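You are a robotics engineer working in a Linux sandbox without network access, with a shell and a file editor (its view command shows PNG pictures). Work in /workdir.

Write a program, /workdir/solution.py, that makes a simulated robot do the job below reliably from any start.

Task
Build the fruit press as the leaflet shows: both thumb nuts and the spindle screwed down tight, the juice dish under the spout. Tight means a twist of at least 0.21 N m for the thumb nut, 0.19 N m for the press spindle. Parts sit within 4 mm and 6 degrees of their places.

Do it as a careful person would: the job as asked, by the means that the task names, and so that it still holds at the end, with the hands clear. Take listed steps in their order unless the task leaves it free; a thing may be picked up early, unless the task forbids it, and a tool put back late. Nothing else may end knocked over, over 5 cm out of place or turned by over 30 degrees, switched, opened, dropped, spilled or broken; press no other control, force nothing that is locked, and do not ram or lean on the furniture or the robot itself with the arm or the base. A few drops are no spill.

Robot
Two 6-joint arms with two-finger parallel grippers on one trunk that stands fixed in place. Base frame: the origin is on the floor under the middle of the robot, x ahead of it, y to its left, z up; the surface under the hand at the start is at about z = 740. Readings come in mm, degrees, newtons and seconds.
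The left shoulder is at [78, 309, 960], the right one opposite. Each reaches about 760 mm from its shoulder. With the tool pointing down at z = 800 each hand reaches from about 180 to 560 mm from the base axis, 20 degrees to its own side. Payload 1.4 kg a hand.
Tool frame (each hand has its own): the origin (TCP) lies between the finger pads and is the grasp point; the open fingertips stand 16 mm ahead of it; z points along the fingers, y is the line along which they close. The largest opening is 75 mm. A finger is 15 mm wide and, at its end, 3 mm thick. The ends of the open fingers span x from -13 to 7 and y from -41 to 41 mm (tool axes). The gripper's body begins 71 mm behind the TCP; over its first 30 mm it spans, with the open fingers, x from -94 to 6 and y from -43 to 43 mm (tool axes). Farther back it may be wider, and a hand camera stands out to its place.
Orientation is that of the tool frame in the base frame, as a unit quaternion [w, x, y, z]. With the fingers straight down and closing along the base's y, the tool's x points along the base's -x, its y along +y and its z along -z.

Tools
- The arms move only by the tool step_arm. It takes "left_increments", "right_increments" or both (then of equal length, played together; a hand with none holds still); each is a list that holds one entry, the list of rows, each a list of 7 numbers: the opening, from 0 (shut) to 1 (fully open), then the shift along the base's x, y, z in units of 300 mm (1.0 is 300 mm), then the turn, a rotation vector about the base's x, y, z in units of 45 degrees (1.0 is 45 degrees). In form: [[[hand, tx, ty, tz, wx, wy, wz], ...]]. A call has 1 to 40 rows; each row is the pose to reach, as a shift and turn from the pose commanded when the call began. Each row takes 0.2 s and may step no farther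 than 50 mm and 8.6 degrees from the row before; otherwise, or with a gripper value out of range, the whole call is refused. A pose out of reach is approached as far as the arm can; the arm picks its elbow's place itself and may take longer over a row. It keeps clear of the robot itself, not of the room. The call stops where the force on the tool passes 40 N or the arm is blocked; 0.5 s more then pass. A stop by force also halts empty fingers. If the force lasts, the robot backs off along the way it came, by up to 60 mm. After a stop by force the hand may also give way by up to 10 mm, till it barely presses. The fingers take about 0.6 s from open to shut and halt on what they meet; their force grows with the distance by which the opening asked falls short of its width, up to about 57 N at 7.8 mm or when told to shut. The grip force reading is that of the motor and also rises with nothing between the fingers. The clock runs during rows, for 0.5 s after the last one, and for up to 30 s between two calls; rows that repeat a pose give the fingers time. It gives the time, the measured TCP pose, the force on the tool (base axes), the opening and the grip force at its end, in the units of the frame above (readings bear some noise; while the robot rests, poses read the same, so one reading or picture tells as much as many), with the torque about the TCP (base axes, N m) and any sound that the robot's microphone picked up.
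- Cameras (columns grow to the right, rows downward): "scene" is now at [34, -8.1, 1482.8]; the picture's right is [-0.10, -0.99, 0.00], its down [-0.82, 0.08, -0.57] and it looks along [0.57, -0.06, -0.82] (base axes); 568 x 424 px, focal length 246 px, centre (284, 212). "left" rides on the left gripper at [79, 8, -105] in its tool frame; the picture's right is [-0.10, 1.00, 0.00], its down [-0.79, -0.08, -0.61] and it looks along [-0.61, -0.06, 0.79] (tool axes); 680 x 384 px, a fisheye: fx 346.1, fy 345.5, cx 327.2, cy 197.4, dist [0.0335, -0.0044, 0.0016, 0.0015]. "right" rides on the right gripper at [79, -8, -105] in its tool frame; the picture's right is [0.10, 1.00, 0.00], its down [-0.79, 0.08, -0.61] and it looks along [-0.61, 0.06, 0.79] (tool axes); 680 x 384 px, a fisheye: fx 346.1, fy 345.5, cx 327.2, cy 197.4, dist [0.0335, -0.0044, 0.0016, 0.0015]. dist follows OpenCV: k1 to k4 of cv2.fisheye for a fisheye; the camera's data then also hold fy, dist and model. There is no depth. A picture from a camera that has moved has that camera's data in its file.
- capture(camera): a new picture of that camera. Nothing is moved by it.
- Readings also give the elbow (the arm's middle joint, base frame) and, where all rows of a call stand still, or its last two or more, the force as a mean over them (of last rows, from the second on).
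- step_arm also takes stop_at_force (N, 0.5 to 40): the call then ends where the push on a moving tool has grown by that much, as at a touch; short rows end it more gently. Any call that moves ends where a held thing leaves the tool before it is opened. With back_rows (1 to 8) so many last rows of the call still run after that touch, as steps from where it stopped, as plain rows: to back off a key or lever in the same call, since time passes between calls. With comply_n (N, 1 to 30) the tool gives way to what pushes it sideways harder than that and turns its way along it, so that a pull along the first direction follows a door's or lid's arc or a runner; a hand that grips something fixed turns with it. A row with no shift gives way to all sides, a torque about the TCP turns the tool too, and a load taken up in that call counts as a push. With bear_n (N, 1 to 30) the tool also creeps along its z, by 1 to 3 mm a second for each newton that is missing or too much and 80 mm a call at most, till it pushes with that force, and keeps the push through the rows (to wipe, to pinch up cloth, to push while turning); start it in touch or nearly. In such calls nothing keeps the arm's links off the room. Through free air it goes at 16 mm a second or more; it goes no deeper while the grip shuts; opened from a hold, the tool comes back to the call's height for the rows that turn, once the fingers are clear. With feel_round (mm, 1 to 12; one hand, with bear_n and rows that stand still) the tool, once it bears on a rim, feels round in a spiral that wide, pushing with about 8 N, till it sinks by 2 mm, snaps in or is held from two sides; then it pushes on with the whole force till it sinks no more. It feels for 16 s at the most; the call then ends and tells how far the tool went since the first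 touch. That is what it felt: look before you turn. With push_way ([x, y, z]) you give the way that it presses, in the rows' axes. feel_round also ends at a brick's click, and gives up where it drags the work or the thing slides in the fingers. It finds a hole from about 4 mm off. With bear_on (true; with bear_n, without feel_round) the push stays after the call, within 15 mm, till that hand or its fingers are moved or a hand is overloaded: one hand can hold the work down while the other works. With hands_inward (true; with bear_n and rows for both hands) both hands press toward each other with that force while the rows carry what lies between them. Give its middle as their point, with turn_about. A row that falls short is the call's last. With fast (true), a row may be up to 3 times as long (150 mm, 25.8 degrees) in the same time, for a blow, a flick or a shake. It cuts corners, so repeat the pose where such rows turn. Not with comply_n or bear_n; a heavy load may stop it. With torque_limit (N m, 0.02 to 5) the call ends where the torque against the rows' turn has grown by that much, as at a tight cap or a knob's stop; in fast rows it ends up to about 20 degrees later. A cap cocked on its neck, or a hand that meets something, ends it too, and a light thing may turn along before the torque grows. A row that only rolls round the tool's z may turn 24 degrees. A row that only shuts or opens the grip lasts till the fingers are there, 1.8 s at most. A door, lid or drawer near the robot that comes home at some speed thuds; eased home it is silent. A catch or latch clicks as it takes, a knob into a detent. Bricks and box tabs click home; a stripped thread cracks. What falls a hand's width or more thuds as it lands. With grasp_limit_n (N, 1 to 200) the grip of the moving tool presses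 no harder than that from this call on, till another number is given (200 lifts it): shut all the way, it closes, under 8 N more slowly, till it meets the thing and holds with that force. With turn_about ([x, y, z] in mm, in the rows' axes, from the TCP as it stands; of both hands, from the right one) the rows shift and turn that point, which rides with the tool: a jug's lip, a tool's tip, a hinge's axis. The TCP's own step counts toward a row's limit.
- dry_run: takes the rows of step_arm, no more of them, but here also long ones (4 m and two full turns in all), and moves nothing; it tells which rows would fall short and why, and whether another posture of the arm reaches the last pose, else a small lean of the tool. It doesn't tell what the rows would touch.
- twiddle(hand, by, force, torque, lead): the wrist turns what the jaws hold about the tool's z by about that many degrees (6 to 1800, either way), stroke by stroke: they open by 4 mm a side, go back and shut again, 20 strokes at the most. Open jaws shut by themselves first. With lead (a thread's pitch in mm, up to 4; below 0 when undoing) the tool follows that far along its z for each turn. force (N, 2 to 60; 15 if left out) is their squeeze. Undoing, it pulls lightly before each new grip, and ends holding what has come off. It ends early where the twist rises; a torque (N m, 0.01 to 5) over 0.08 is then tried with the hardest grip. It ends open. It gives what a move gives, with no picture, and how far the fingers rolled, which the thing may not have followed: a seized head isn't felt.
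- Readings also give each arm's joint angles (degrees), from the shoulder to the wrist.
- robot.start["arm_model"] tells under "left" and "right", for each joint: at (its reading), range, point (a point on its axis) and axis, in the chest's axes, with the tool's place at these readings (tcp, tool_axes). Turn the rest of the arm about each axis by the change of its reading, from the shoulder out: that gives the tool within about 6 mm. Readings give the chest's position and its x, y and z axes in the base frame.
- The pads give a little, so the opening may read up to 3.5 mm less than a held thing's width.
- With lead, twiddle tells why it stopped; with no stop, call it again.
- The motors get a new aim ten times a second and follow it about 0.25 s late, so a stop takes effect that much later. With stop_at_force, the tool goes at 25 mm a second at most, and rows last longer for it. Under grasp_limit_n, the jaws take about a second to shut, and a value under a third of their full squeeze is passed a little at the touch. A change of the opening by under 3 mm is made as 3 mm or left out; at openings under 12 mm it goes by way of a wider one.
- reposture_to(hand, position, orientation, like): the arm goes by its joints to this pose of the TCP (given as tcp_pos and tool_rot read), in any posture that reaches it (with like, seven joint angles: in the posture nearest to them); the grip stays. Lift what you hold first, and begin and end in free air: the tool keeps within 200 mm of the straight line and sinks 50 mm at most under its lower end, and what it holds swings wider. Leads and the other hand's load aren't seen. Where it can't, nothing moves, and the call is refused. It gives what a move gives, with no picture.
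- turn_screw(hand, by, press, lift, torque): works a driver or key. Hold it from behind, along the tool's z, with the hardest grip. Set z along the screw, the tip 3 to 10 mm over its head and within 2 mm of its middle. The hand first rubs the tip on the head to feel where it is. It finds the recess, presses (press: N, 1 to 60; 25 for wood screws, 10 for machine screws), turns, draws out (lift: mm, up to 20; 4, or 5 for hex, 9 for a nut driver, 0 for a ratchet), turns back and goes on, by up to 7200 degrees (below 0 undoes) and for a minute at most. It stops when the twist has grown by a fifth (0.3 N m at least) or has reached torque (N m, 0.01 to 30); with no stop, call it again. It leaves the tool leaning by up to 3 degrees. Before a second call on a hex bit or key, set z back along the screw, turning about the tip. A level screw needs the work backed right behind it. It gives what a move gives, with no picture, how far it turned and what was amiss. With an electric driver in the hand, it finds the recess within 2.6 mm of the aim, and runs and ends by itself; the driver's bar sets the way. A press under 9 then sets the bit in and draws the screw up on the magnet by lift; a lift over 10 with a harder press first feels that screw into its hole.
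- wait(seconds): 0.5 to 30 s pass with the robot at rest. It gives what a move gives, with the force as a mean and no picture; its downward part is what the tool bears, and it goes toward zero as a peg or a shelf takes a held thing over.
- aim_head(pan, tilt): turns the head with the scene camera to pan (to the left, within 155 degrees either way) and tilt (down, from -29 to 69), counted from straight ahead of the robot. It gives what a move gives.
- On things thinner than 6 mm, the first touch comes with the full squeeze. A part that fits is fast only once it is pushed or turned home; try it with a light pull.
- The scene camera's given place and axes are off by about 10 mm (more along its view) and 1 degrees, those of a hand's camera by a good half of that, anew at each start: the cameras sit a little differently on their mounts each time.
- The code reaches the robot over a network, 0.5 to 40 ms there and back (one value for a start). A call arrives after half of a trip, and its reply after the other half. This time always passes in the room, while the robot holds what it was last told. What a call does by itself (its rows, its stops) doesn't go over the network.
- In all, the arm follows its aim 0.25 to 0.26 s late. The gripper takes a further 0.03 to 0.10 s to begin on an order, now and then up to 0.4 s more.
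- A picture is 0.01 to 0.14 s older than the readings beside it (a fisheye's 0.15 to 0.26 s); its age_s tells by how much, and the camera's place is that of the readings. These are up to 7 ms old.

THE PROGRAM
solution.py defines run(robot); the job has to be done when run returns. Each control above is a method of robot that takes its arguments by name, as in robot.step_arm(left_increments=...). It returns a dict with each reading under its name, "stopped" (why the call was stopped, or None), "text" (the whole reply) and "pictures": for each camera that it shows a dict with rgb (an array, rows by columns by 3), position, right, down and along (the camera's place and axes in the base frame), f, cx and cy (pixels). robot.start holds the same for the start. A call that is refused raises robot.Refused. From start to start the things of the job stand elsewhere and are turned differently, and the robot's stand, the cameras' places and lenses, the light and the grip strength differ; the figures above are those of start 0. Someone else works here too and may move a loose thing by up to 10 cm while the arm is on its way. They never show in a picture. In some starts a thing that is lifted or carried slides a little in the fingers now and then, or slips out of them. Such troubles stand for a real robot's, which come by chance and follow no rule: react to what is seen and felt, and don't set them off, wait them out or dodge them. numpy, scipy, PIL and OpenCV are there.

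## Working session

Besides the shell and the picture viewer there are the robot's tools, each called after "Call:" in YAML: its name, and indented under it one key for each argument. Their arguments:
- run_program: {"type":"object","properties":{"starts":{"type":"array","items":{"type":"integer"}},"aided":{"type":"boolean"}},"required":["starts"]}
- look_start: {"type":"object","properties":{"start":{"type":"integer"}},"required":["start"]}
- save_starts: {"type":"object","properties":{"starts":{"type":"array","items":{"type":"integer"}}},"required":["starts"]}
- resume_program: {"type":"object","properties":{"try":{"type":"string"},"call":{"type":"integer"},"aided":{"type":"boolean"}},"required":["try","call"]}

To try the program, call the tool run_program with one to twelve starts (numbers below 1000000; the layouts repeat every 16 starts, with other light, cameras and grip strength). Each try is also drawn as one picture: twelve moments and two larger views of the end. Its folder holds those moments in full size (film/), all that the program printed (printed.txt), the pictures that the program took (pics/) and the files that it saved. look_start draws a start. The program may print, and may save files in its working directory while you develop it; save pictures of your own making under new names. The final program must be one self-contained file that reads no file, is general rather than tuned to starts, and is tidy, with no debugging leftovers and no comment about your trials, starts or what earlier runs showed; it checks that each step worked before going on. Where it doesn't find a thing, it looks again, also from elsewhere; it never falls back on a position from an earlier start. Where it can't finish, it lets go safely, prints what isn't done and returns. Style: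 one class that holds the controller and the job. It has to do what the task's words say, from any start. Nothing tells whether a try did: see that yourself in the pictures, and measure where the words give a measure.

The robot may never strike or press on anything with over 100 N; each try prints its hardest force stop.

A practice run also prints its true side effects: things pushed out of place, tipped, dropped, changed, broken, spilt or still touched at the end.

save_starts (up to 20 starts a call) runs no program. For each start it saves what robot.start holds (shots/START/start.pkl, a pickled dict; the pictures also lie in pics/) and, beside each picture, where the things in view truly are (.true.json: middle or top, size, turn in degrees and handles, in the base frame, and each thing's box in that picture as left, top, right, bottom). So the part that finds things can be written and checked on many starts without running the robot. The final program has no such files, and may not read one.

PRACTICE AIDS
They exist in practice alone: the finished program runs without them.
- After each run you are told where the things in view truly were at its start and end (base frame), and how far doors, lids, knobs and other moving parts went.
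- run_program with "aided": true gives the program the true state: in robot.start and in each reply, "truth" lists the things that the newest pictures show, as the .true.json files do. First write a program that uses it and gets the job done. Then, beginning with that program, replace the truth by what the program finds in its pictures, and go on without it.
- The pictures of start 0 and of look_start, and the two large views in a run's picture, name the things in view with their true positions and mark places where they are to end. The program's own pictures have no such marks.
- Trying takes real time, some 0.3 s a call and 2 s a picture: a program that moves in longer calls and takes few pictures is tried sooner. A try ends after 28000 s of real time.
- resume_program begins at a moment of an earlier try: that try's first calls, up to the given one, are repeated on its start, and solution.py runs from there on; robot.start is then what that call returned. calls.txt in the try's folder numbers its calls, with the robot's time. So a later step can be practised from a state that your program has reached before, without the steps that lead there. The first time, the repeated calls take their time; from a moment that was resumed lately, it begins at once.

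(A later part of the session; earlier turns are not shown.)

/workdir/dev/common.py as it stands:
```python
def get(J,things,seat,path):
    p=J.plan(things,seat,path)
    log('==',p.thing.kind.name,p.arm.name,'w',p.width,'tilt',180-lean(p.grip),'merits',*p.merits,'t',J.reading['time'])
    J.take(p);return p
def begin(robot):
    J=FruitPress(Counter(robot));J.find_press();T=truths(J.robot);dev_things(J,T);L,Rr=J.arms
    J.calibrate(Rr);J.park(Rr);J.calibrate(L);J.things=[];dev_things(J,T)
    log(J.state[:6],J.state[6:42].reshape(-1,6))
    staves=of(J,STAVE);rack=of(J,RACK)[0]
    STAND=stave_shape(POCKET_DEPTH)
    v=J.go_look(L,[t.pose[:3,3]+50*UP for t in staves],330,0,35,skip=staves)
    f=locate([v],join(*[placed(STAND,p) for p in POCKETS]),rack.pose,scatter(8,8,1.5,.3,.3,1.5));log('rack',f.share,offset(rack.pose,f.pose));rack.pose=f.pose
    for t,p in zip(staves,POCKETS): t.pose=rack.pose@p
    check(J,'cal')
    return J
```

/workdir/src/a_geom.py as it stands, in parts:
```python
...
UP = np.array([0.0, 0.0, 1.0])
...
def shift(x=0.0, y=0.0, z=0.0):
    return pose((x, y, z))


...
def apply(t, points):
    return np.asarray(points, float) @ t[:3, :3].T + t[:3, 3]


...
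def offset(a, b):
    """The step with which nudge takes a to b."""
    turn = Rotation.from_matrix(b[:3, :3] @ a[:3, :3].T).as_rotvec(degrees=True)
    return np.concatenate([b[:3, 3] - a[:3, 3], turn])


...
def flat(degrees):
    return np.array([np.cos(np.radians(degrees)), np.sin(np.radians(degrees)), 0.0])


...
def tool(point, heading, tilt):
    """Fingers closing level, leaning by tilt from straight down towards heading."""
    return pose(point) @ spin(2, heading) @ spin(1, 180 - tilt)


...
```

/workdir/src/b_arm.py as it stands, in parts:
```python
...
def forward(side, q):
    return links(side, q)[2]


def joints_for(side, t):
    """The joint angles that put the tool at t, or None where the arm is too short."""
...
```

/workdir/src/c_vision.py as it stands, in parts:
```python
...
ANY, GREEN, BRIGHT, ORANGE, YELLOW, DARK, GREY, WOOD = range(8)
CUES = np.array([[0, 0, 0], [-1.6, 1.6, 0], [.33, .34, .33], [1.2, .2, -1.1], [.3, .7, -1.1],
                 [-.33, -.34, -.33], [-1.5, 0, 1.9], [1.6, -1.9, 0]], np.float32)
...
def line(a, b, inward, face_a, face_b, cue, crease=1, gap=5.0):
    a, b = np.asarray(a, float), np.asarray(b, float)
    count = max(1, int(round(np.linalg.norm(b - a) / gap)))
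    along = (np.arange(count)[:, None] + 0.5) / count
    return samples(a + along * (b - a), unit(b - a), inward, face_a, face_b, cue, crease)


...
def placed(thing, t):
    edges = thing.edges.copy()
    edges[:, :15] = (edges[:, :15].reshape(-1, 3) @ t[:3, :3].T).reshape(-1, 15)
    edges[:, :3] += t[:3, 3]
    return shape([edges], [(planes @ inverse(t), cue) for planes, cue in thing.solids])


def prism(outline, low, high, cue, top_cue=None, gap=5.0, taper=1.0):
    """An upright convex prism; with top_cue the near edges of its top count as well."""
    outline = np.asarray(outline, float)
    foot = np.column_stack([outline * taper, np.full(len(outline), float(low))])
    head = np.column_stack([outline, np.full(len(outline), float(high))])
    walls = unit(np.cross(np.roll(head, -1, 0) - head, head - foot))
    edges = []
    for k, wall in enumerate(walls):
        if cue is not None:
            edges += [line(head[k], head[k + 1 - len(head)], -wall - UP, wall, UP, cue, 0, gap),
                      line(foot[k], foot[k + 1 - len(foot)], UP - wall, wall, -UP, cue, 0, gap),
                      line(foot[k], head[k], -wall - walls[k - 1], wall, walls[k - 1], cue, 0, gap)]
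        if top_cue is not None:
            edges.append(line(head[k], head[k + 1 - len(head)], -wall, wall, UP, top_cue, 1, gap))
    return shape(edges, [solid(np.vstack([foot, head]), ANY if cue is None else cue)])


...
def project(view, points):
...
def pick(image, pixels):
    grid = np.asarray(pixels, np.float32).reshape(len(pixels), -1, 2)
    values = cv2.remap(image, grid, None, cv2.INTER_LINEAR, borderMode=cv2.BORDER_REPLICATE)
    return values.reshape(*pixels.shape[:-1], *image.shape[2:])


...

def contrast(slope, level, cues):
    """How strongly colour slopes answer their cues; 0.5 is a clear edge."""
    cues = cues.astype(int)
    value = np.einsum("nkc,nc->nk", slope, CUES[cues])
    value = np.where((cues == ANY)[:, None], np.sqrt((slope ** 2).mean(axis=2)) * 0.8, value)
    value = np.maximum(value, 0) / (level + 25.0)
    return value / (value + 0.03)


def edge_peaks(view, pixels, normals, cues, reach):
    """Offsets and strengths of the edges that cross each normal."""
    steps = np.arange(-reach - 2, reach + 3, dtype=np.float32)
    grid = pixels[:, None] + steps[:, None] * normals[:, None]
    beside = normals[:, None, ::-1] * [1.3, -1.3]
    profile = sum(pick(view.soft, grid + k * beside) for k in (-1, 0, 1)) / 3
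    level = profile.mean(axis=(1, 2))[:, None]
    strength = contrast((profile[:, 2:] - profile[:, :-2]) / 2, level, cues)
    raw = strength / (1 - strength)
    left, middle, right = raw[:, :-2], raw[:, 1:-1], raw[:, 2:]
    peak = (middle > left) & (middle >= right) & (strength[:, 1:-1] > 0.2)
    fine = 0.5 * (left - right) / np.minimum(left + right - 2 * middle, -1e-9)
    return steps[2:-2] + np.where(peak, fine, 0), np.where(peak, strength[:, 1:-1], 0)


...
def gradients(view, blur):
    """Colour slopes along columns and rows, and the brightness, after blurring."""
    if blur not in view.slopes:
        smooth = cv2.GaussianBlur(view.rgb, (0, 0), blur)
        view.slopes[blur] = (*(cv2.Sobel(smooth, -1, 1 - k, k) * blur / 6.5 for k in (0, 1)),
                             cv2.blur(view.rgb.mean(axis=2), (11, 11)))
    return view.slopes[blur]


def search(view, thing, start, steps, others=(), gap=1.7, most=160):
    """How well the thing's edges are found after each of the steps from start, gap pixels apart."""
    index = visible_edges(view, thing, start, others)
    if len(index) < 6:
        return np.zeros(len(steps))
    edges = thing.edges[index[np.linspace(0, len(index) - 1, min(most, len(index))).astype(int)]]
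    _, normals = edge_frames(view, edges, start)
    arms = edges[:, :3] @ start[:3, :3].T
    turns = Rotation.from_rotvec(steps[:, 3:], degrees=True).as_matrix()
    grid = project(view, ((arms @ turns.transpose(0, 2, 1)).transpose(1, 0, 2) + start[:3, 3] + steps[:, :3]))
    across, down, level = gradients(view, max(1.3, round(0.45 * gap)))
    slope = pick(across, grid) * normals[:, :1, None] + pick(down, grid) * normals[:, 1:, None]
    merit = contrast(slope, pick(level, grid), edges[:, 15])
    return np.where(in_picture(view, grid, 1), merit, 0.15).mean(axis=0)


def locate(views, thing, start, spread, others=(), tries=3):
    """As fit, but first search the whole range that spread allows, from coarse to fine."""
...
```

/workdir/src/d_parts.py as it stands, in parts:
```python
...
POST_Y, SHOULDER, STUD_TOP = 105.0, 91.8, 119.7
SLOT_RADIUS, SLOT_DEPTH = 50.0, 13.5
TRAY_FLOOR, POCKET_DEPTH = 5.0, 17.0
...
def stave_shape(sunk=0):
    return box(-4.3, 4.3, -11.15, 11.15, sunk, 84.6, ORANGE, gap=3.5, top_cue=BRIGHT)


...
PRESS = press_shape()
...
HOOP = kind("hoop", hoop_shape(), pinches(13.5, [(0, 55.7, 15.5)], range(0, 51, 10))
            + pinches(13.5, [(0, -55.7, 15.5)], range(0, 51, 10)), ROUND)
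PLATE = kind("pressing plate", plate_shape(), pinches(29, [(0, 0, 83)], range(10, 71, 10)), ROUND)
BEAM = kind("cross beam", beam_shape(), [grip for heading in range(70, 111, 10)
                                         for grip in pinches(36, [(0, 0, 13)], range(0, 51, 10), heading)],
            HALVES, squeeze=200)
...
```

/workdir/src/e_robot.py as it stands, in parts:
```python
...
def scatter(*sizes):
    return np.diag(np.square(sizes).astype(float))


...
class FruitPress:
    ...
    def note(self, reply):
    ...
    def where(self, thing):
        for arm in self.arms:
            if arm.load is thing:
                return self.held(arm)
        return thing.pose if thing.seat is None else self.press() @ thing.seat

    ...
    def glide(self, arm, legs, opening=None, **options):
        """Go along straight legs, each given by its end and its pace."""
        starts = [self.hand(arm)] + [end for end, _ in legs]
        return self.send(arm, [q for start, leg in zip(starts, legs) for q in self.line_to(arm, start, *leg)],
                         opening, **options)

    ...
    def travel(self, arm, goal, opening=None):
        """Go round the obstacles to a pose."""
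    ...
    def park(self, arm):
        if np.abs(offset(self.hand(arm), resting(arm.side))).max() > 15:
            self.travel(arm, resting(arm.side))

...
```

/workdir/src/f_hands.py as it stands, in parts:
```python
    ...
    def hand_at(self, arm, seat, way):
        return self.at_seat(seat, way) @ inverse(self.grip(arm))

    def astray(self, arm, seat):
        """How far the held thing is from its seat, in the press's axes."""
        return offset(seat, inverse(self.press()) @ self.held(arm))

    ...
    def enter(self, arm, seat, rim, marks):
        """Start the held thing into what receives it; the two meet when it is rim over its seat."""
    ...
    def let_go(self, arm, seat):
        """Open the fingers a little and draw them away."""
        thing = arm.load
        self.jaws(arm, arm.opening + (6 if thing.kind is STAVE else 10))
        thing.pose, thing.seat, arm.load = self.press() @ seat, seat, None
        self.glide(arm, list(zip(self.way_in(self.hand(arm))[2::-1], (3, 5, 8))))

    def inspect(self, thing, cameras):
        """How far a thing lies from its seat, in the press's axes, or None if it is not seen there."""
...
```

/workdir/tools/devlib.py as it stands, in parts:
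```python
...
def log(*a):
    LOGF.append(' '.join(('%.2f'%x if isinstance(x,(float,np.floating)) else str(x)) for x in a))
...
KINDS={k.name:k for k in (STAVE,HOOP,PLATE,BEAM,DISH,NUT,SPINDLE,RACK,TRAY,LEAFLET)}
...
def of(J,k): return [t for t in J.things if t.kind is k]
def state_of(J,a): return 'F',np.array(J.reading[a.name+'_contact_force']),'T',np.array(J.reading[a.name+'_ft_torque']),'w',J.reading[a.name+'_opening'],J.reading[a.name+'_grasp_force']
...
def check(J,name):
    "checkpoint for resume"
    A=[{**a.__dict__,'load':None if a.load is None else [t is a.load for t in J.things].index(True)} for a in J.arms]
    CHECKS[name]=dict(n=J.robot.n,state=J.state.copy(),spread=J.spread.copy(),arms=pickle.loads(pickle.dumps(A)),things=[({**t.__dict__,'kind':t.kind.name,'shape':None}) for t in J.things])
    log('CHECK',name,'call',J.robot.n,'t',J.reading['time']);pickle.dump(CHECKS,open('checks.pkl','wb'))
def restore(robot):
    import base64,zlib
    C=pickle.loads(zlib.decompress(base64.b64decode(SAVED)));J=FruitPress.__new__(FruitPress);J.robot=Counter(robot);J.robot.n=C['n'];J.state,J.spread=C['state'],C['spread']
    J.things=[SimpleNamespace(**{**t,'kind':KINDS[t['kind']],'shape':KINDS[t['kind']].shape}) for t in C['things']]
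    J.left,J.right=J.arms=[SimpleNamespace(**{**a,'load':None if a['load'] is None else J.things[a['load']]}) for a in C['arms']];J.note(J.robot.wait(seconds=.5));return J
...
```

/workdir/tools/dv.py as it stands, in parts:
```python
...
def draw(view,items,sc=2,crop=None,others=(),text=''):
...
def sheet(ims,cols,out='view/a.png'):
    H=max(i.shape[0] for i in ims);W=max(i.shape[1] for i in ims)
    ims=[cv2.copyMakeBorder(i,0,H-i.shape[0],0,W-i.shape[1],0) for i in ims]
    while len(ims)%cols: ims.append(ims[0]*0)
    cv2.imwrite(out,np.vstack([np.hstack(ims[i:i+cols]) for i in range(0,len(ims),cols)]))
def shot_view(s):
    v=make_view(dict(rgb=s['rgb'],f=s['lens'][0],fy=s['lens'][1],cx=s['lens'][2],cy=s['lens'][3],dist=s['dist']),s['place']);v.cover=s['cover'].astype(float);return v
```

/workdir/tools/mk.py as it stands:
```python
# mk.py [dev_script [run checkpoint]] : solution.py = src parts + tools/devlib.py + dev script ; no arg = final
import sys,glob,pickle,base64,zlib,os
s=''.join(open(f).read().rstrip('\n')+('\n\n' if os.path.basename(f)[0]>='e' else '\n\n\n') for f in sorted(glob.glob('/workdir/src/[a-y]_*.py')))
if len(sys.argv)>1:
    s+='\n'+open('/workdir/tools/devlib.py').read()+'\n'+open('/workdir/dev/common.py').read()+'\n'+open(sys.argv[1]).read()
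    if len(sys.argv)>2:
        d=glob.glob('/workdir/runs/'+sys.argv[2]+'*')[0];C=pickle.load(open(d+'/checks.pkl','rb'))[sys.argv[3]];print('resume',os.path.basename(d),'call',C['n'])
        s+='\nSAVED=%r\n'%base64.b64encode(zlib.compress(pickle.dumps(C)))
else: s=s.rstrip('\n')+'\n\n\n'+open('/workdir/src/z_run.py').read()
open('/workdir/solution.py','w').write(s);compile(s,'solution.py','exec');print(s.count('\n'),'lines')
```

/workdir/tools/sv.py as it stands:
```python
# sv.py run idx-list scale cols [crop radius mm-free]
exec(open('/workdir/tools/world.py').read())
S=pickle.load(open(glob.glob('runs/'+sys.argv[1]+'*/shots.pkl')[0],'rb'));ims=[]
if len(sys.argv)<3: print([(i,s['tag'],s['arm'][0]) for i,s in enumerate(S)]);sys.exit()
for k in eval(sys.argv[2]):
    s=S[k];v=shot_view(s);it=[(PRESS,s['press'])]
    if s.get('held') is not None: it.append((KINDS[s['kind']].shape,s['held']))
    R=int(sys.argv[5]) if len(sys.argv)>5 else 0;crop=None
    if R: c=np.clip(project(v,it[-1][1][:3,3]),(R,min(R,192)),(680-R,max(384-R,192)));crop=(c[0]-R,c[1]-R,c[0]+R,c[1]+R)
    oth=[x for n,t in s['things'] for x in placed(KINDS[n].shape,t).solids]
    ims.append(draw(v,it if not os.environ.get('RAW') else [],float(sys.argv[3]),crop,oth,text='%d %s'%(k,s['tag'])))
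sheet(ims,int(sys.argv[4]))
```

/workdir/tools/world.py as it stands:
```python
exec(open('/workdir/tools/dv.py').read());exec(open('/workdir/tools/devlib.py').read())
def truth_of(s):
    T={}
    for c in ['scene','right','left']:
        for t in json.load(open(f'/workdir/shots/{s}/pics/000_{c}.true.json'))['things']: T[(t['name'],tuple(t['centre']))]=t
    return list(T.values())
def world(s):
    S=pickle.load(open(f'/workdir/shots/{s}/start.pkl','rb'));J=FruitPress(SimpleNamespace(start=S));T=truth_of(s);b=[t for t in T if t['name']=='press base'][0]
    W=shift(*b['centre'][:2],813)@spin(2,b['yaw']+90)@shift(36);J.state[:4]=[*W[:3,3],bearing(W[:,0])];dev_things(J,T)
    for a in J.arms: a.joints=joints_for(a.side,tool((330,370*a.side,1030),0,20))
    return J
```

```bash
cd /workdir && cat runs/018*/out.txt | cut -c1-200 | grep -v -e '^shut' -e '^lifted' -e '^at grasp' | head -70
```

```text
== stave left w 23 tilt 60.00 merits 7 1.81 t 252.10
sight stave True 0.81 [ 1.52 -2.5   0.87  0.18  0.14 -0.12] #0
slot 324
 see left False 0.93 27 True 0.96 47 grip [ 0.38 -0.5   2.96  0.25 -1.13 -0.45] sd [1.45 1.3  0.74] #1
 see right True 0.76 175 True 0.78 32 grip [ 0.48 -0.44  2.55  0.19 -0.87 -0.45] sd [0.42 0.67 0.56] #2
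 see right True 0.76 173 True 0.78 32 grip [ 0.52 -0.4   2.46  0.09 -0.86 -0.48] sd [0.33 0.63 0.49] #3
 see left False 0.93 28 True 0.96 25 grip [ 0.56 -0.38  2.51  0.08 -0.85 -0.5 ] sd [0.33 0.61 0.46] #4
lined up [ 0.11  2.29 21.01  0.18  0.21  0.21]
settled None [ 0.31  0.64  8.41 -0.07  0.02  0.11] F [0.1 0.2 0.7] T [-0.02  0.   -0.02] w 21.90 31.40
inspect 0.74 59 [ 0.25 -0.04 -1.32 -0.11 -0.07 -0.03] #5 #6
CHECK s324 call 166 t 298.50
== stave left w 9 tilt 40.00 merits 7 6.11 t 298.50
sight stave False 0.55 [0. 0. 0. 0. 0. 0.] #7
slot 0
 see left True 0.74 84 True 0.77 41 grip [-0.52  2.13 -4.65  0.04  2.26  1.03] sd [0.32 0.8  0.76] #8
 see right True 0.77 168 True 0.56 33 grip [-0.57  2.1  -3.92 -0.07  2.62  0.97] sd [0.49 0.53 0.54] #9
 see right True 0.80 171 False 0.15 6 grip [-0.57  2.1  -3.9  -0.07  2.62  0.97] sd [0.5  0.53 0.55] #10
 see left True 0.77 75 True 0.79 42 grip [-0.61  2.16 -3.89 -0.35  2.95  0.62] sd [0.26 0.43 0.4 ] #11
lined up [-0.09  2.13 16.38  1.16  0.29  0.77]
settled None [-1.93  0.93 15.64 -0.16 -0.12  0.13] F [0.8 0.5 3.6] T [ 0.1   0.05 -0.05] w 7.90 41.60
 see right True 0.75 172 True 0.64 37 grip [-0.2   1.54 -2.85 -0.08  2.03  0.34] sd [0.79 0.58 0.66] #12
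 see right True 0.78 173 False 0.27 11 grip [-0.19  1.54 -2.84 -0.08  2.03  0.34] sd [0.79 0.58 0.66] #13
 see left True 0.67 65 True 0.81 44 grip [-0.44  2.05 -2.42 -0.21  1.82  0.49] sd [0.28 0.52 0.47] #14
lined up [ 0.89 -0.31 25.09 -1.31 -0.02 -0.02]
settled None [ 1.38  1.5  14.31 -0.31 -0.2   0.26] F [-1.5  1.9  2.6] T [0.03 0.02 0.  ] w 7.90 41.30
 see right True 0.77 171 True 0.62 36 grip [-0.37  1.5  -0.73  0.02  1.25  0.29] sd [0.83 0.56 0.71] #15
 see right True 0.79 174 False 0.41 17 grip [-0.37  1.5  -0.71  0.02  1.25  0.29] sd [0.83 0.56 0.71] #16
 see left True 0.73 77 True 0.83 45 grip [-0.68  2.05 -0.68 -0.39  1.13  0.34] sd [0.27 0.52 0.5 ] #17
lined up [-0.42 -0.01 22.69 -0.64  0.24  0.28]
settled None [-0.02  2.27  2.93  0.32  0.22  0.06] F [-0.8  1.3 -1.3] T [-0.02 -0.05 -0.01] w 7.90 40.70
inspect 0.66 66 [-0.09 -0.05 -1.21 -0.23 -0.11  0.53] #18 #19
CHECK s0 call 206 t 374.80
== stave left w 9 tilt 30.00 merits 7 6.15 t 374.80
sight stave True 0.84 [ 3.02 -0.31 -0.04  0.02  0.13 -0.37] #20
slot 36
 see left True 0.68 66 True 0.74 28 grip [-0.84  0.99  1.09 -0.03 -0.7   0.23] sd [2.43 3.9  1.56] #21
 see right True 0.71 115 True 0.65 33 grip [ 0.73  1.13 -0.7  -0.02  0.83  0.39] sd [0.59 0.58 0.67] #22
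 see right True 0.79 170 False 0.17 10 grip [ 0.74  1.13 -0.71 -0.01  0.82  0.39] sd [0.59 0.58 0.67] #23
 see left True 0.78 84 False 0.67 12 grip [ 0.75  1.12 -0.67 -0.02  0.85  0.39] sd [0.53 0.57 0.65] #24
lined up [-0.81  3.6  21.58  1.02  0.88 -0.25]
settled None [-0.73  2.43  9.63 -0.02  0.28  0.23] F [ 1.  -0.1  1.3] T [ 0.01  0.02 -0.01] w 7.80 39.30
inspect 0.73 60 [ 0.23  0.15 -0.2  -0.86 -0.09  0.19] #25 #26
CHECK s36 call 230 t 418.10
== stave left w 9 tilt 30.00 merits 5.64 6.36 t 418.10
sight stave True 0.90 [ 2.75 -0.16 -0.08  0.01  0.17 -0.33] #27
slot 216
 see left True 0.75 72 True 0.93 55 grip [-1.97  0.81  2.35  1.04 -1.28  1.54] sd [0.61 0.88 1.14] #28
 see right True 0.78 233 True 0.75 43 grip [-1.85  0.89  1.2   1.09 -1.31  1.62] sd [0.36 0.37 0.55] #29
 see right True 0.78 258 True 0.84 52 grip [-1.6   1.05  1.23  1.01 -1.18  1.61] sd [0.35 0.3  0.43] #30
 see left True 0.73 80 True 0.91 53 grip [-1.59  1.05  1.23  1.05 -1.19  1.72] sd [0.28 0.28 0.4 ] #31
lined up [ 0.15  2.9  21.25 -0.13  0.1  -0.23]
settled None [-0.02 -0.09  5.49 -0.26  0.08 -0.21] F [-1.3  1.6 -0.5] T [0.   0.02 0.  ] w 7.90 39.40
inspect 0.88 112 [-0.2  -0.04 -0.81 -0.54 -0.37  0.  ] #32 #33
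CHECK s216 call 253 t 464.10
== stave left w 9 tilt 20.00 merits 5.49 6.24 t 464.10
sight stave True 0.65 [ 4.12 -1.44 -0.1   0.11  0.2   0.25] #34
slot 180
 see left True 0.64 67 True 0.72 36 grip [ 0.69 -1.38 -0.1  -0.4  -0.21 -0.4 ] sd [0.36 1.21 1.53] #35
 see right True 0.76 245 True 0.92 54 grip [ 1.16 -1.33 -1.04 -0.41  0.46 -0.36] sd [0.4  0.42 0.64] #36
 see right True 0.67 121 True 0.65 28 grip [ 1.26 -1.23 -0.77 -0.39  0.45 -0.14] sd [0.32 0.41 0.47] #37
 see left True 0.63 64 True 0.86 32 grip [ 1.23 -1.48 -0.56 -0.39  0.41 -0.41] sd [0.25 0.39 0.44] #38
lined up [ 0.43  3.15 17.9   0.92 -0.11  0.25]
settled None [-0.67  0.11  4.13  0.1   0.05 -0.08] F [-1.8  0.5  0.6] T [-0.01  0.02  0.02] w 7.90 37.70
inspect 0.83 74 [-0.28  0.02 -1.13 -0.41 -0.21  0.26] #39 #40
CHECK s180 call 274 t 514.90
CHECK staves call 274 t 514.90
real 257
```

```bash
cd /workdir
cat > dev/band.py <<'EOF'
@guarded
def run(robot):
    J=restore(robot);a=J.left;J.park(J.right);D=[]
    def go(tag,qs,**o):
        origin=forward(a.side,a.command);rows=[[1.,*(offset(origin,forward(a.side,q))/(300,300,300,45,45,45)).tolist()] for q in qs]
        J.note(J.robot.step_arm(left_increments=[rows],**o));a.command=qs[-1];D.append((tag,qs[-1].copy(),a.joints.copy()))
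    for P in (tool((440,-40,1010),-40,35),tool((520,60,1000),-20,50)):
        J.travel(a,P,75);q0=a.command.copy()
        for k in [*np.arange(.1,.95,.1),*np.arange(.8,-.95,-.1),*np.arange(-.8,.05,.1)]: go('st',[q0+k])
        R=np.random.default_rng(1)
        for sway in (0,0,0,1,1,1,2,2,2,3.5,3.5,3.5):
            t0=forward(a.side,q0);s=np.append(R.choice([-4,4],2),14)
            go('away',[joints_for(a.side,shift(*(s*k))@t0) for k in (.5,1)])
            w=[s*k for k in (.8,.6)]+[sway*min(1,h/5)*flat(60*k)+h*UP for k,h in enumerate(np.arange(8,0,-.45))]+[np.zeros(3)]
            go('h%.1f %d %d'%(sway,*s[:2]),[joints_for(a.side,shift(*x)@t0) for x in w],stop_at_force=14)
    pickle.dump(D,open('band.pkl','wb'))
EOF
python tools/mk.py dev/band.py 014 cal
```

```text
resume 014_start4 call 34
1250 lines
```

Call:
resume_program:
  try: "014_start4"
  call: 34

```text
start 4: the program ran to its end; ended at 244 s after 123 calls; force stops 0; side effects: none; picture: runs/019_start4/film.png
truly, at the start (base frame, mm): press base middle [407.0, -89.0, 836.0], turned -84.0 degrees; beech stave middle [520.0, 319.0, 787.0], turned -89.0 degrees; beech stave middle [521.0, 269.0, 787.0], turned -89.0 degrees; beech stave middle [522.0, 219.0, 787.0], turned -89.0 degrees; beech stave middle [523.0, 169.0, 787.0], turned -89.0 degrees; beech stave middle [524.0, 119.0, 787.0], turned -89.0 degrees; beech stave middle [455.0, 318.0, 787.0], turned -89.0 degrees; beech stave middle [456.0, 268.0, 787.0], turned -89.0 degrees; beech stave middle [457.0, 218.0, 787.0], turned -89.0 degrees; beech stave middle [458.0, 168.0, 787.0], turned -89.0 degrees; beech stave middle [459.0, 118.0, 787.0], turned -89.0 degrees; steel hoop middle [338.0, 165.0,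 752.0], turned -89.0 degrees; pressing plate middle [488.0, -320.0, 789.0], turned -90.0 degrees; cross beam middle [293.0, -390.0, 753.0], turned -90.0 degrees; juice dish middle [345.0, 283.0, 761.0], turned 44.0 degrees; thumb nut middle [395.0, -308.0, 754.0], turned 92.0 degrees
truly, at the end (base frame, mm): press base middle [407.0, -89.0, 836.0], turned -84.0 degrees; beech stave middle [520.0, 319.0, 787.0], turned -89.0 degrees; beech stave middle [521.0, 269.0, 787.0], turned -89.0 degrees; beech stave middle [522.0, 219.0, 787.0], turned -89.0 degrees; beech stave middle [523.0, 169.0, 787.0], turned -89.0 degrees; beech stave middle [524.0, 119.0, 787.0], turned -89.0 degrees; beech stave middle [455.0, 318.0, 787.0], turned -89.0 degrees; beech stave middle [456.0, 268.0, 787.0], turned -89.0 degrees; beech stave middle [457.0, 218.0, 787.0], turned -89.0 degrees; beech stave middle [458.0, 168.0, 787.0], turned -89.0 degrees; beech stave middle [459.0, 118.0, 787.0], turned -89.0 degrees; steel hoop middle [338.0, 165.0, 752.0], turned -89.0 degrees; pressing plate middle [488.0, -320.0, 789.0], turned -90.0 degrees; cross beam middle [293.0, -390.0, 753.0], turned -90.0 degrees; juice dish middle [345.0, 283.0, 761.0], turned 44.0 degrees; thumb nut middle [395.0, -308.0, 754.0], turned 92.0 degrees
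```

```bash
cd /workdir && cat > /tmp/b.py <<'EOF'
exec(open('/workdir/tools/dv.py').read())
D=pickle.load(open(glob.glob('runs/019*/band.pkl')[0],'rb'))
for i,(t,c,r) in enumerate(D):
    if t=='away' or (t=='st' and i>40 and i%3): continue
    print(t,(r-c),offset(forward(1,c),forward(1,r))[:3])
EOF
python /tmp/b.py
```

```text
st [-0.18 -0.53  0.47 -0.37 -0.08  0.05] [0.52 1.33 2.38]
st [-0.15 -0.16 -0.25  0.32 -0.13 -0.01] [0.22 1.16 2.37]
st [-0.08 -0.11  0.12 -0.12 -0.13 -0.04] [0.22 0.28 0.45]
st [ 0.04 -0.18 -0.02 -0.01  0.02 -0.12] [-0.18 -0.11  1.72]
st [-0.12 -0.33  0.24 -0.26 -0.3  -0.21] [0.23 0.3  1.89]
st [-0.05 -0.37  0.16 -0.1  -0.2  -0.27] [-0.26  0.31  2.46]
st [-0.1  -0.37  0.42 -0.34 -0.39 -0.25] [-0.25  0.2   1.22]
st [-0.23 -0.27  0.21 -0.08 -0.37 -0.22] [0.37 1.19 1.18]
st [-0.11  0.11 -0.44  0.42 -0.34 -0.22] [-0.01  0.28  1.03]
st [ 0.04  0.2  -0.02  0.02 -0.03 -0.17] [-0.13 -0.31 -1.62]
st [-0.1  -0.04  0.36 -0.22 -0.11 -0.15] [ 0.25  0.7  -1.48]
st [ 0.11  0.12 -0.5   0.58  0.23 -0.05] [-0.66  0.21  0.96]
st [ 0.05  0.16 -0.02  0.12  0.01  0.1 ] [-0.57 -0.2  -1.51]
st [ 0.05 -0.04  0.46 -0.13  0.02  0.09] [-0.98  0.29 -2.28]
st [ 0.16 -0.05  0.09 -0.22  0.18  0.2 ] [-0.28 -1.12  0.25]
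st [ 0.21  0.12  0.45 -0.07  0.25  0.31] [-1.68 -0.44 -3.73]
st [0.06 0.2  0.04 0.17 0.24 0.27] [-0.48  0.33 -2.32]
st [ 0.13  0.12  0.29 -0.11  0.12 -0.01] [-0.77 -0.41 -2.61]
st [0.18 0.28 0.09 0.11 0.26 0.14] [-0.95 -0.45 -3.2 ]
st [ 0.05  0.44 -0.53  0.59  0.2   0.03] [-0.14  0.2  -1.7 ]
st [ 0.13  0.32 -0.21  0.1   0.4   0.13] [ 0.39 -0.45 -1.71]
st [ 0.15  0.29 -0.11 -0.03  0.1  -0.13] [-0.09 -1.21 -1.82]
st [ 0.07  0.42 -0.25  0.28  0.13 -0.06] [-0.06 -0.28 -2.63]
st [ 0.19  0.52 -0.3   0.15  0.25  0.01] [-0.02 -1.35 -2.95]
st [ 0.24  0.55 -0.64  0.54  0.43  0.14] [-0.38 -1.03 -1.87]
st [ 0.09  0.27  0.17 -0.1   0.45  0.21] [ 0.36  0.08 -3.3 ]
st [ 0.04  0.07  0.22 -0.13  0.13 -0.15] [ 0.01  0.09 -1.74]
st [ 0.05 -0.05  0.45 -0.37  0.17 -0.15] [ 0.16  0.08 -1.7 ]
st [ 0.03 -0.01 -0.2   0.24 -0.08 -0.08] [-0.58 -0.13  0.83]
st [-0.09 -0.19  0.78 -0.49 -0.2  -0.15] [-0.22  0.65 -2.35]
st [-0.04 -0.25  0.62 -0.45 -0.29 -0.23] [-0.46  0.02 -0.83]
st [ 0.03 -0.23  0.21 -0.01  0.28 -0.08] [-0.19  0.99  0.68]
st [ 0.01 -0.07 -0.16  0.06  0.05 -0.05] [ 0.19 -0.05  1.49]
st [-0.16  0.03 -0.15  0.17 -0.13 -0.12] [0.66 1.   0.4 ]
st [-0.14 -0.2   0.57 -0.47 -0.13 -0.24] [ 0.65  0.85 -0.9 ]
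st [-0.09  0.21 -0.65  0.69 -0.12 -0.15] [0.03 0.79 0.89]
h0.0 -4 4 [-0.07  0.55 -0.66  0.7  -0.22 -0.06] [-0.07  0.19 -2.01]
h0.0 4 4 [-0.18  0.44 -0.5   0.62 -0.33 -0.29] [ 0.23  0.99 -1.91]
h0.0 -4 -4 [ 0.05  0.58 -0.79  0.64  0.04 -0.03] [ 0.13 -0.51 -1.31]
h1.0 4 4 [-0.11  0.48 -0.34  0.46 -0.27 -0.2 ] [ 0.03  0.49 -2.91]
h1.0 -4 -4 [-0.05  0.4  -0.45  0.47 -0.02 -0.1 ] [ 0.23  0.39 -1.61]
h1.0 4 -4 [-0.05  0.35 -0.2   0.38 -0.06 -0.09] [-0.17  0.59 -2.51]
h2.0 -4 4 [ 0.    0.5  -0.52  0.54 -0.03 -0.05] [-0.07 -0.01 -2.21]
h2.0 -4 -4 [-0.01  0.59 -0.4   0.45 -0.11 -0.15] [-0.07 -0.11 -3.51]
h2.0 4 4 [-0.07  0.24 -0.24  0.34 -0.14 -0.12] [-0.07  0.49 -1.31]
h3.5 -4 -4 [-0.05  0.49 -0.68  0.62 -0.02 -0.11] [ 0.43  0.29 -1.21]
h3.5 4 4 [-0.02  0.2  -0.19  0.34 -0.11 -0.08] [-0.47  0.29 -1.21]
h3.5 4 4 [-0.16  0.38 -0.48  0.63 -0.12 -0.18] [ 0.33  1.29 -1.51]
st [-0.    0.14  0.5  -0.4  -0.24 -0.3 ] [-0.55 -0.17 -3.74]
st [-0.05 -0.1   0.17 -0.26 -0.17 -0.33] [0.21 0.13 0.35]
st [-0.23 -0.25 -0.07 -0.09 -0.27 -0.12] [1.03 1.08 2.9 ]
st [ 0.14 -0.11 -0.1   0.14  0.08 -0.11] [-0.59 -0.82  1.34]
st [ 0.05  0.25 -0.34  0.5   0.16  0.09] [-0.22  0.05 -1.09]
st [ 0.01  0.37 -0.4   0.26 -0.15  0.06] [ 0.5  -0.93 -1.17]
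st [-0.01  0.29  0.18  0.01  0.04  0.25] [-0.32  0.23 -3.89]
st [ 0.08  0.38 -0.26  0.56  0.16  0.21] [-0.68 -0.16 -3.15]
st [-0.02  0.27 -0.21  0.41  0.04 -0.12] [-0.07  0.5  -2.06]
st [ 0.21  0.17 -0.04 -0.01  0.18  0.01] [-0.36 -1.39 -1.17]
st [-0.05 -0.01  0.09 -0.05 -0.1  -0.28] [ 0.02  0.47 -0.45]
st [-0.13 -0.06 -0.26  0.17 -0.1  -0.27] [0.76 0.88 1.93]
h0.0 -4 4 [-0.09 -0.33 -0.46  0.55 -0.16 -0.09] [-0.19  0.58  4.69]
h0.0 4 4 [-0.15 -0.17 -0.18  0.11 -0.21 -0.13] [0.51 0.68 2.49]
h0.0 -4 -4 [ 0.02 -0.13 -0.05  0.23 -0.03 -0.01] [-0.69  0.08  0.89]
h1.0 4 4 [-0.06 -0.05 -0.23  0.32 -0.09 -0.05] [-0.09  0.38  1.19]
h1.0 -4 -4 [-0.02 -0.01 -0.42  0.47 -0.01  0.07] [0.01 0.08 1.79]
h1.0 4 -4 [-0.12 -0.05 -0.02  0.1  -0.09  0.01] [0.11 0.88 0.29]
h2.0 -4 4 [-0.07 -0.08 -0.02  0.16  0.04 -0.01] [-0.09  0.98  0.39]
h2.0 -4 -4 [-0.05 -0.05 -0.28  0.19 -0.16 -0.05] [ 0.31 -0.12  1.89]
h2.0 4 4 [-0.13 -0.02 -0.19  0.25 -0.1  -0.  ] [0.31 0.88 0.89]
h3.5 -4 -4 [-0.1  -0.09  0.19  0.03 -0.16 -0.06] [-0.49  0.88 -0.71]
h3.5 4 4 [-0.07 -0.16 -0.04  0.23 -0.1  -0.06] [-0.49  0.68  0.99]
h3.5 4 4 [-0.08 -0.04 -0.17  0.32 -0.29 -0.1 ] [-0.39  0.18  0.59]
```

```bash
cd /workdir && timeout 100 python tools/sv.py 018 "[9,10,11,22,23,24]" 2 3 110
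```

```text
(no output)
```

View /workdir/view/a.png

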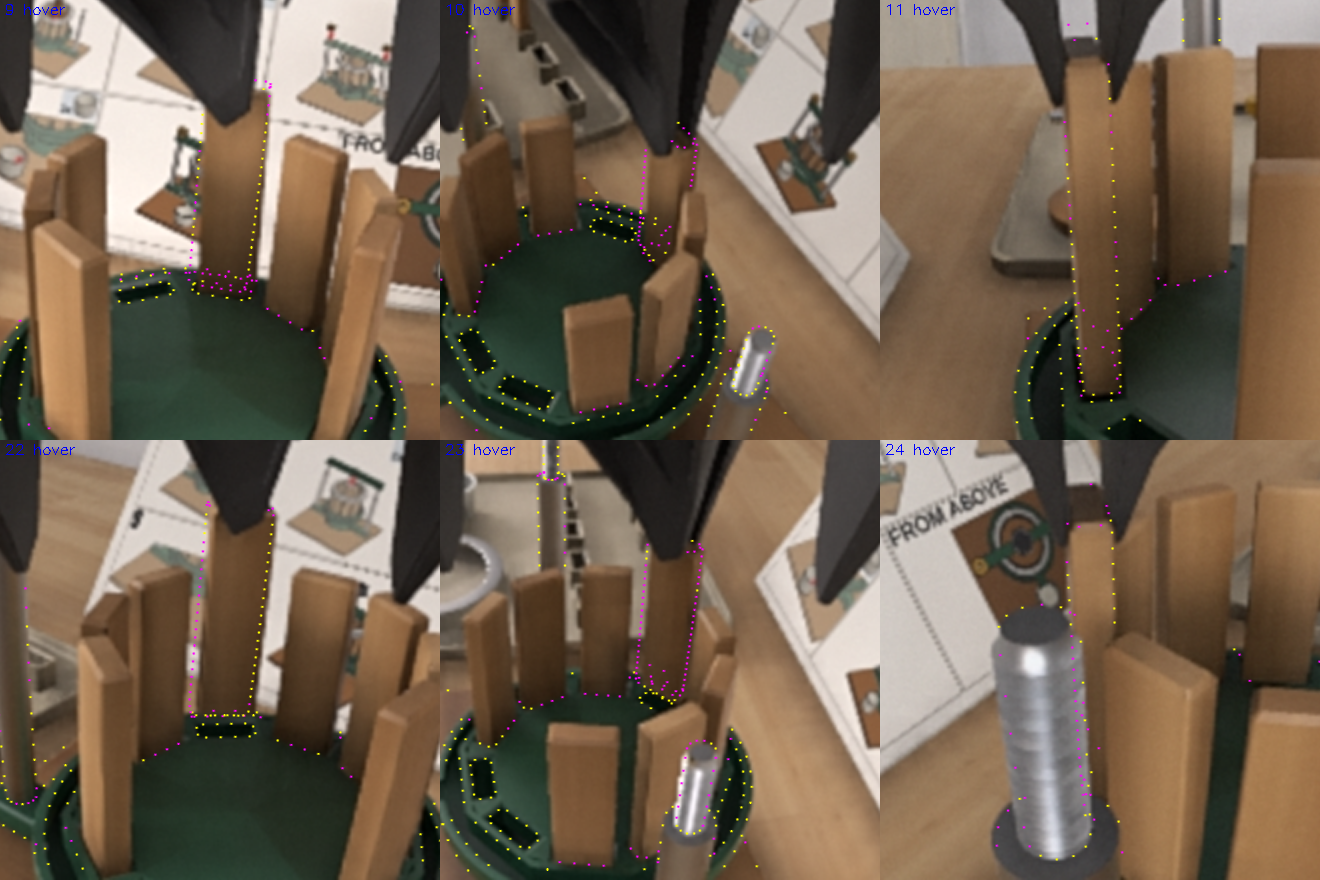

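```bash
cd /workdir && cp src/c_vision.py /tmp/c_old.py && python - <<'EOF'
p='src/c_vision.py';s=open(p).read()
a=s.index("def contrast(");b=s.index("def edge_peaks")
s=s[:a]+'''def contrast(slope, inside, level, cues):
    """How strongly colour slopes answer their cues; 0.5 is a clear edge.

    Wood takes so many shades that any edge counts which has its hue on the inside.
    """
    cues = cues.astype(int)[:, None]
    value, size = np.einsum("nkc,nc->nk", slope, CUES[cues[:, 0]]), np.sqrt((slope ** 2).mean(axis=2)) * 0.8
    value = np.where(cues == ANY, size, value)
    if (cues == ORANGE).any():
        hue = (inside[..., 0] - inside[..., 2]) / (np.abs(inside.mean(axis=2)) + 15)
        value = np.where(cues == ORANGE, size * np.clip((hue - 0.25) / 0.15, 0, 1), value)
    value = np.maximum(value, 0) / (level + 25.0)
    return value / (value + 0.03)


'''+s[b:]
s=s.replace('''    steps = np.arange(-reach - 2, reach + 3, dtype=np.float32)''','''    steps = np.arange(-reach - 2, reach + 5, dtype=np.float32)''')
s=s.replace("strength = contrast((profile[:, 2:] - profile[:, :-2]) / 2, level, cues)","strength = contrast((profile[:, 2:-2] - profile[:, :-4]) / 2, profile[:, 4:], level, cues)")
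s=s.replace("return steps[2:-2] + np.where","return steps[2:-4] + np.where")
s=s.replace('''"""Colour slopes along columns and rows, and the brightness, after blurring."""''','''"""Colour slopes along columns and rows, and the colour, after blurring."""''')
s=s.replace('''for k in (0, 1)),
                             cv2.blur(view.rgb.mean(axis=2), (11, 11)))''','''for k in (0, 1)), smooth)''')
s=s.replace('''    across, down, level = gradients''','''    across, down, smooth = gradients''')
s=s.replace('''    merit = contrast(slope, pick(level, grid), edges[:, 15])''','''    colour = pick(smooth, grid)
    merit = contrast(slope, colour + slope, colour.mean(axis=2), edges[:, 15])''')
s=s.replace('''def prism(outline, low, high, cue, top_cue=None, gap=5.0, taper=1.0):
    """An upright convex prism; with top_cue the near edges of its top count as well."""''','''def prism(outline, low, high, cue, creases=False, gap=5.0, taper=1.0):
    """An upright convex prism; with creases the edges inside its outline count as well."""''')
s=s.replace('''        if top_cue is not None:
            edges.append(line(head[k], head[k + 1 - len(head)], -wall, wall, UP, top_cue, 1, gap))
''','''        if creases:
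            edges += [line(head[k], head[k + 1 - len(head)], -wall, wall, UP, cue, 1, 2 * gap),
                      line(foot[k], head[k], wall, wall, walls[k - 1], cue, 1, 2 * gap)]
''')
open(p,'w').write(s)
p='src/d_parts.py';s=open(p).read()
s=s.replace("gap=3.5, top_cue=BRIGHT)","gap=3.5, creases=True)")
open(p,'w').write(s)
EOF
cat > tools/refit.py <<'EOF'
# refit.py run "[idx]" scale cols cropR : refit the held/kept thing in saved shots with the current code
exec(open('/workdir/tools/world.py').read())
S=pickle.load(open(glob.glob('runs/'+sys.argv[1]+'*/shots.pkl')[0],'rb'));ims=[]
for k in eval(sys.argv[2]):
    s=S[k];v=shot_view(s);oth=placed(PRESS,s['press']).solids+[x for n,t in s['things'] for x in placed(KINDS[n].shape,t).solids]
    m=KINDS[s['kind']].shape
    if s['kind']=='stave' and s['tag']!='hover': m=stave_shape(SLOT_DEPTH if s['tag']=='after' else POCKET_DEPTH)
    f=locate([v],m,s['held'],scatter(*eval(os.environ.get('SP','2,2,1.5,1,1,1'))),oth);print(k,s['tag'],'%.2f'%f.share,f.count,offset(s['held'],f.pose))
    R=int(sys.argv[5]);c=np.clip(project(v,apply(f.pose,m.edges[:,:3].mean(0))),(R,min(R,192)),(680-R,max(384-R,192)))
    ims.append(draw(v,[(m,f.pose)],float(sys.argv[3]),(c[0]-R,c[1]-R,c[0]+R,c[1]+R),oth,text='%d %s'%(k,s['tag'])))
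sheet(ims,int(sys.argv[4]))
EOF
timeout 100 python tools/refit.py 018 "[9,10,11,22,23,24,2,7,20,34,19,18]" 2 4 85
```

```text
9 hover 0.72 51 [-0.37 -3.63 -1.02 -1.95 -0.39  0.06]
10 hover 0.86 38 [ 1.26 -2.79 -1.22 -0.43 -0.89 -0.6 ]
11 hover 0.88 56 [ 0.12 -0.1  -0.05  0.03  0.23  0.49]
22 hover 0.77 55 [ 1.63 -1.87  0.1  -0.58 -0.2  -0.19]
23 hover 0.86 44 [ 1.89 -1.12 -0.87 -0.1  -0.43 -0.17]
24 hover 0.88 14 [0.34 0.26 0.06 0.48 0.   0.42]
2 hover 0.94 48 [-0.    0.69 -0.17  0.06  0.15 -0.22]
7 pre 0.78 38 [ 3.49 -0.05  0.43  0.01  0.08  0.36]
20 pre 0.86 36 [-1.92 -0.48 -0.2   0.09  1.25  0.07]
34 pre 0.82 56 [-0.04 -0.57 -0.2   0.19  0.17  0.12]
19 after 0.85 29 [ 0.24 -0.3  -0.28 -0.01 -0.12 -0.31]
18 after 0.86 25 [-0.04  0.    0.01  0.03 -0.    0.01]
```

View /workdir/view/a.png

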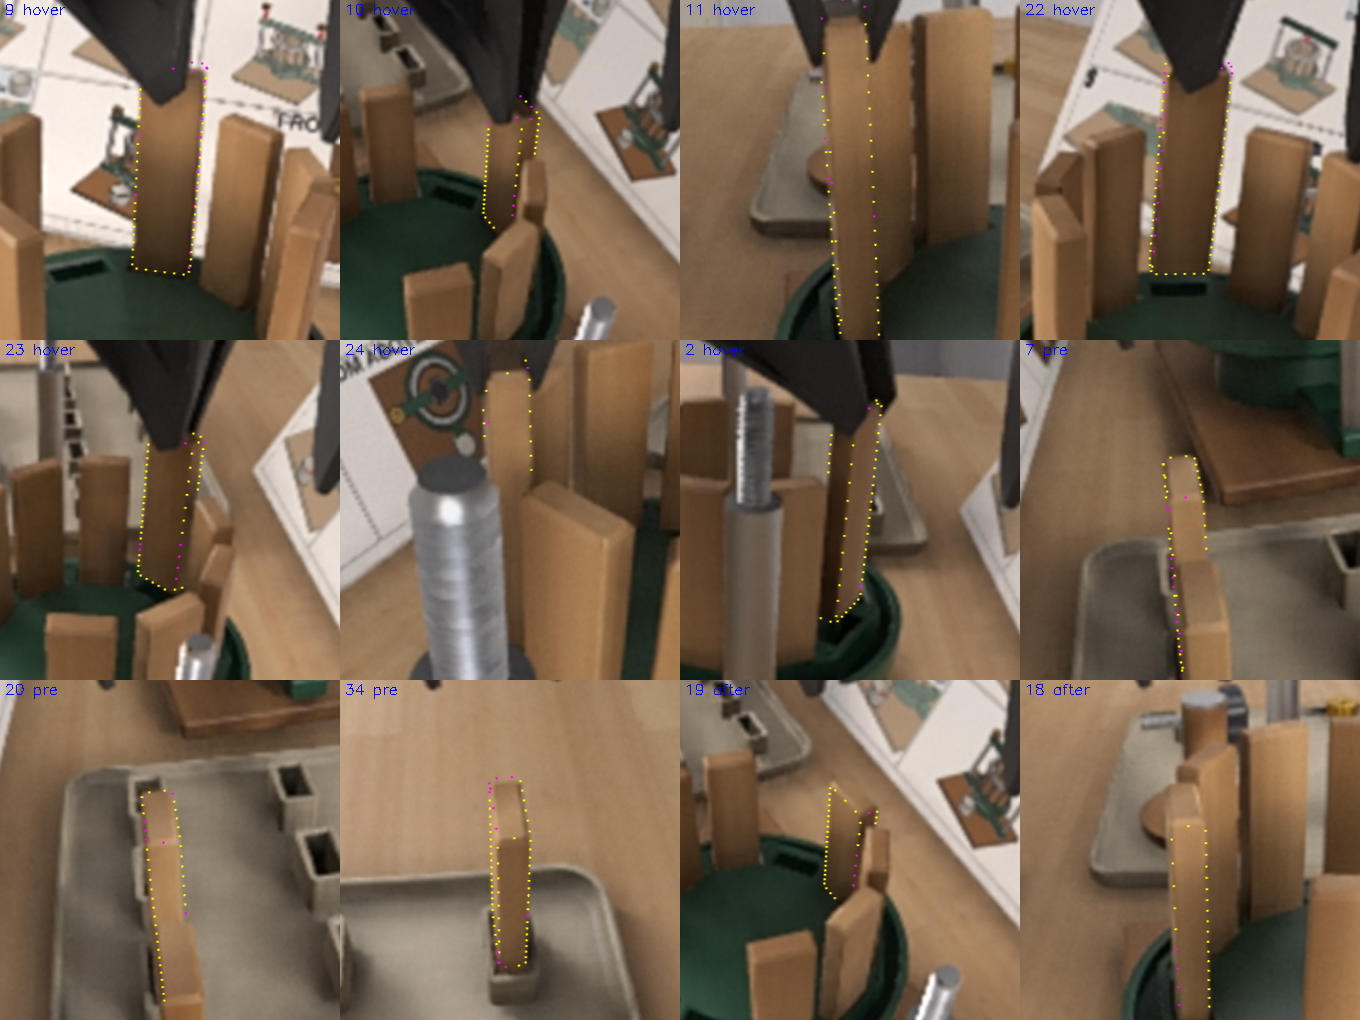

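```bash
cd /workdir
cat > dev/st3.py <<'EOF'
@guarded
def run(robot):
    J=restore(robot)
    ring=[(r*np.cos(a),r*np.sin(a),z) for a in np.arange(0,6.28,.8) for r,z in((63,15),)]
    p=get(J,of(J,HOOP),shift(z=59.5),[(0,0,22),(0,0,7)]);a=p.arm;check(J,'hoopheld')
    J.enter(a,p.seat,12,ring);J.let_go(a,p.seat);J.inspect(p.thing,J.arms);check(J,'hoop')
    p=get(J,of(J,PLATE),np.eye(4),[(0,0,83),(0,0,40),(0,0,0)]);a=p.arm;check(J,'plateheld')
    J.enter(a,p.seat,74,[(0,0,40),(44,0,10),(-44,0,10),(0,44,10),(0,-44,10)])
    r=J.glide(a,[(J.hand_at(a,p.seat,(0,0,10)),4),(J.hand_at(a,p.seat,(0,0,-3)),2)],stop_at_force=12);log('down',r,J.astray(a,p.seat),*state_of(J,a))
    J.let_go(a,p.seat);J.inspect(p.thing,J.arms);check(J,'plate')
    p=get(J,of(J,BEAM),shift(z=SHOULDER),[(0,0,36),(0,0,0)]);a=p.arm;check(J,'beamheld')
    J.enter(a,p.seat,28,[(0,y,z) for y in (-105,105) for z in (-4,17)])
    r=J.glide(a,[(J.hand_at(a,p.seat,(0,0,-3)),2)],stop_at_force=12);log('down',r,J.astray(a,p.seat),*state_of(J,a))
    J.let_go(a,p.seat);J.inspect(p.thing,J.arms);check(J,'beam')
EOF
python tools/mk.py dev/st3.py 018 staves
```

```text
resume 018_start4 call 274
1255 lines
```

Call:
resume_program:
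  try: "018_start4"
  call: 274

```text
start 4: the program ran to its end; ended at 564 s after 22 calls; force stops 0; side effects: none; picture: runs/020_start4/film.png
truly, at the start (base frame, mm): press base middle [407.0, -89.0, 836.0], turned -84.0 degrees; beech stave middle [520.0, 319.0, 787.0], turned -89.0 degrees; beech stave middle [521.0, 269.0, 787.0], turned -89.0 degrees; beech stave middle [522.0, 219.0, 787.0], turned -89.0 degrees; beech stave middle [523.0, 169.0, 787.0], turned -89.0 degrees; beech stave middle [524.0, 119.0, 787.0], turned -89.0 degrees; beech stave middle [455.0, 318.0, 787.0], turned -89.0 degrees; beech stave middle [456.0, 268.0, 787.0], turned -89.0 degrees; beech stave middle [457.0, 218.0, 787.0], turned -89.0 degrees; beech stave middle [458.0, 168.0, 787.0], turned -89.0 degrees; beech stave middle [459.0, 118.0, 787.0], turned -89.0 degrees; steel hoop middle [338.0, 165.0, 752.0], turned -89.0 degrees; pressing plate middle [488.0, -320.0, 789.0], turned -90.0 degrees; cross beam middle [293.0, -390.0, 753.0], turned -90.0 degrees; juice dish middle [345.0, 283.0, 761.0], turned 44.0 degrees; thumb nut middle [395.0, -308.0, 754.0], turned 92.0 degrees
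truly, at the end (base frame, mm): press base middle [407.0, -89.0, 836.0], turned -84.0 degrees; beech stave middle [392.0, -90.0, 842.0], turned 96.0 degrees; beech stave middle [405.0, -118.0, 842.0], turned -48.0 degrees; beech stave middle [479.0, -51.0, 843.0], turned -48.0 degrees; beech stave middle [489.0, -79.0, 843.0], turned -84.0 degrees; beech stave middle [483.0, -109.0, 843.0], turned -120.0 degrees; beech stave middle [399.0, -60.0, 842.0], turned 60.0 degrees; beech stave middle [421.0, -39.0, 842.0], turned -156.0 degrees; beech stave middle [432.0, -132.0, 843.0], turned -11.0 degrees; beech stave middle [452.0, -36.0, 842.0], turned -10.0 degrees; beech stave middle [462.0, -130.0, 843.0], turned -156.0 degrees; steel hoop middle [439.0, -83.0, 881.0], turned -69.0 degrees; pressing plate middle [488.0, -320.0, 789.0], turned -90.0 degrees; cross beam middle [293.0, -390.0, 753.0], turned -90.0 degrees; juice dish middle [345.0, 283.0, 761.0], turned 44.0 degrees; thumb nut middle [395.0, -308.0, 754.0], turned 92.0 degrees
list(zip(self.way_in(self.hand(arm))[2::-1], (3, 5, 8))))
    ~~~~~~~~~~^^^^^^^^^^^^^^^^^^^^^^^^^^^^^^^^^^^^^^^^^^^^^^^^^^^^^^^^^^^^^^^
  File "solution.py", line 860, in glide
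    return self.send(arm, [q for start, leg in zip(starts, legs) for q in self.line_to(arm, start, *leg)],
           ~~~~~~~~~^^^^^^^^^^^^^^^^^^^^^^^^^^^^^^^^^^^^^^^^^^^^^^^^^^^^^^^^^^^^^^^^^^^^^^^^^^^^^^^^^^^^^^
                     opening, **options)
                     ^^^^^^^^^^^^^^^^^^^
  File "solution.py", line 834, in send
    raise Trouble("a pose is out of reach")
<run_path>.Trouble: a pose is out of reach
```

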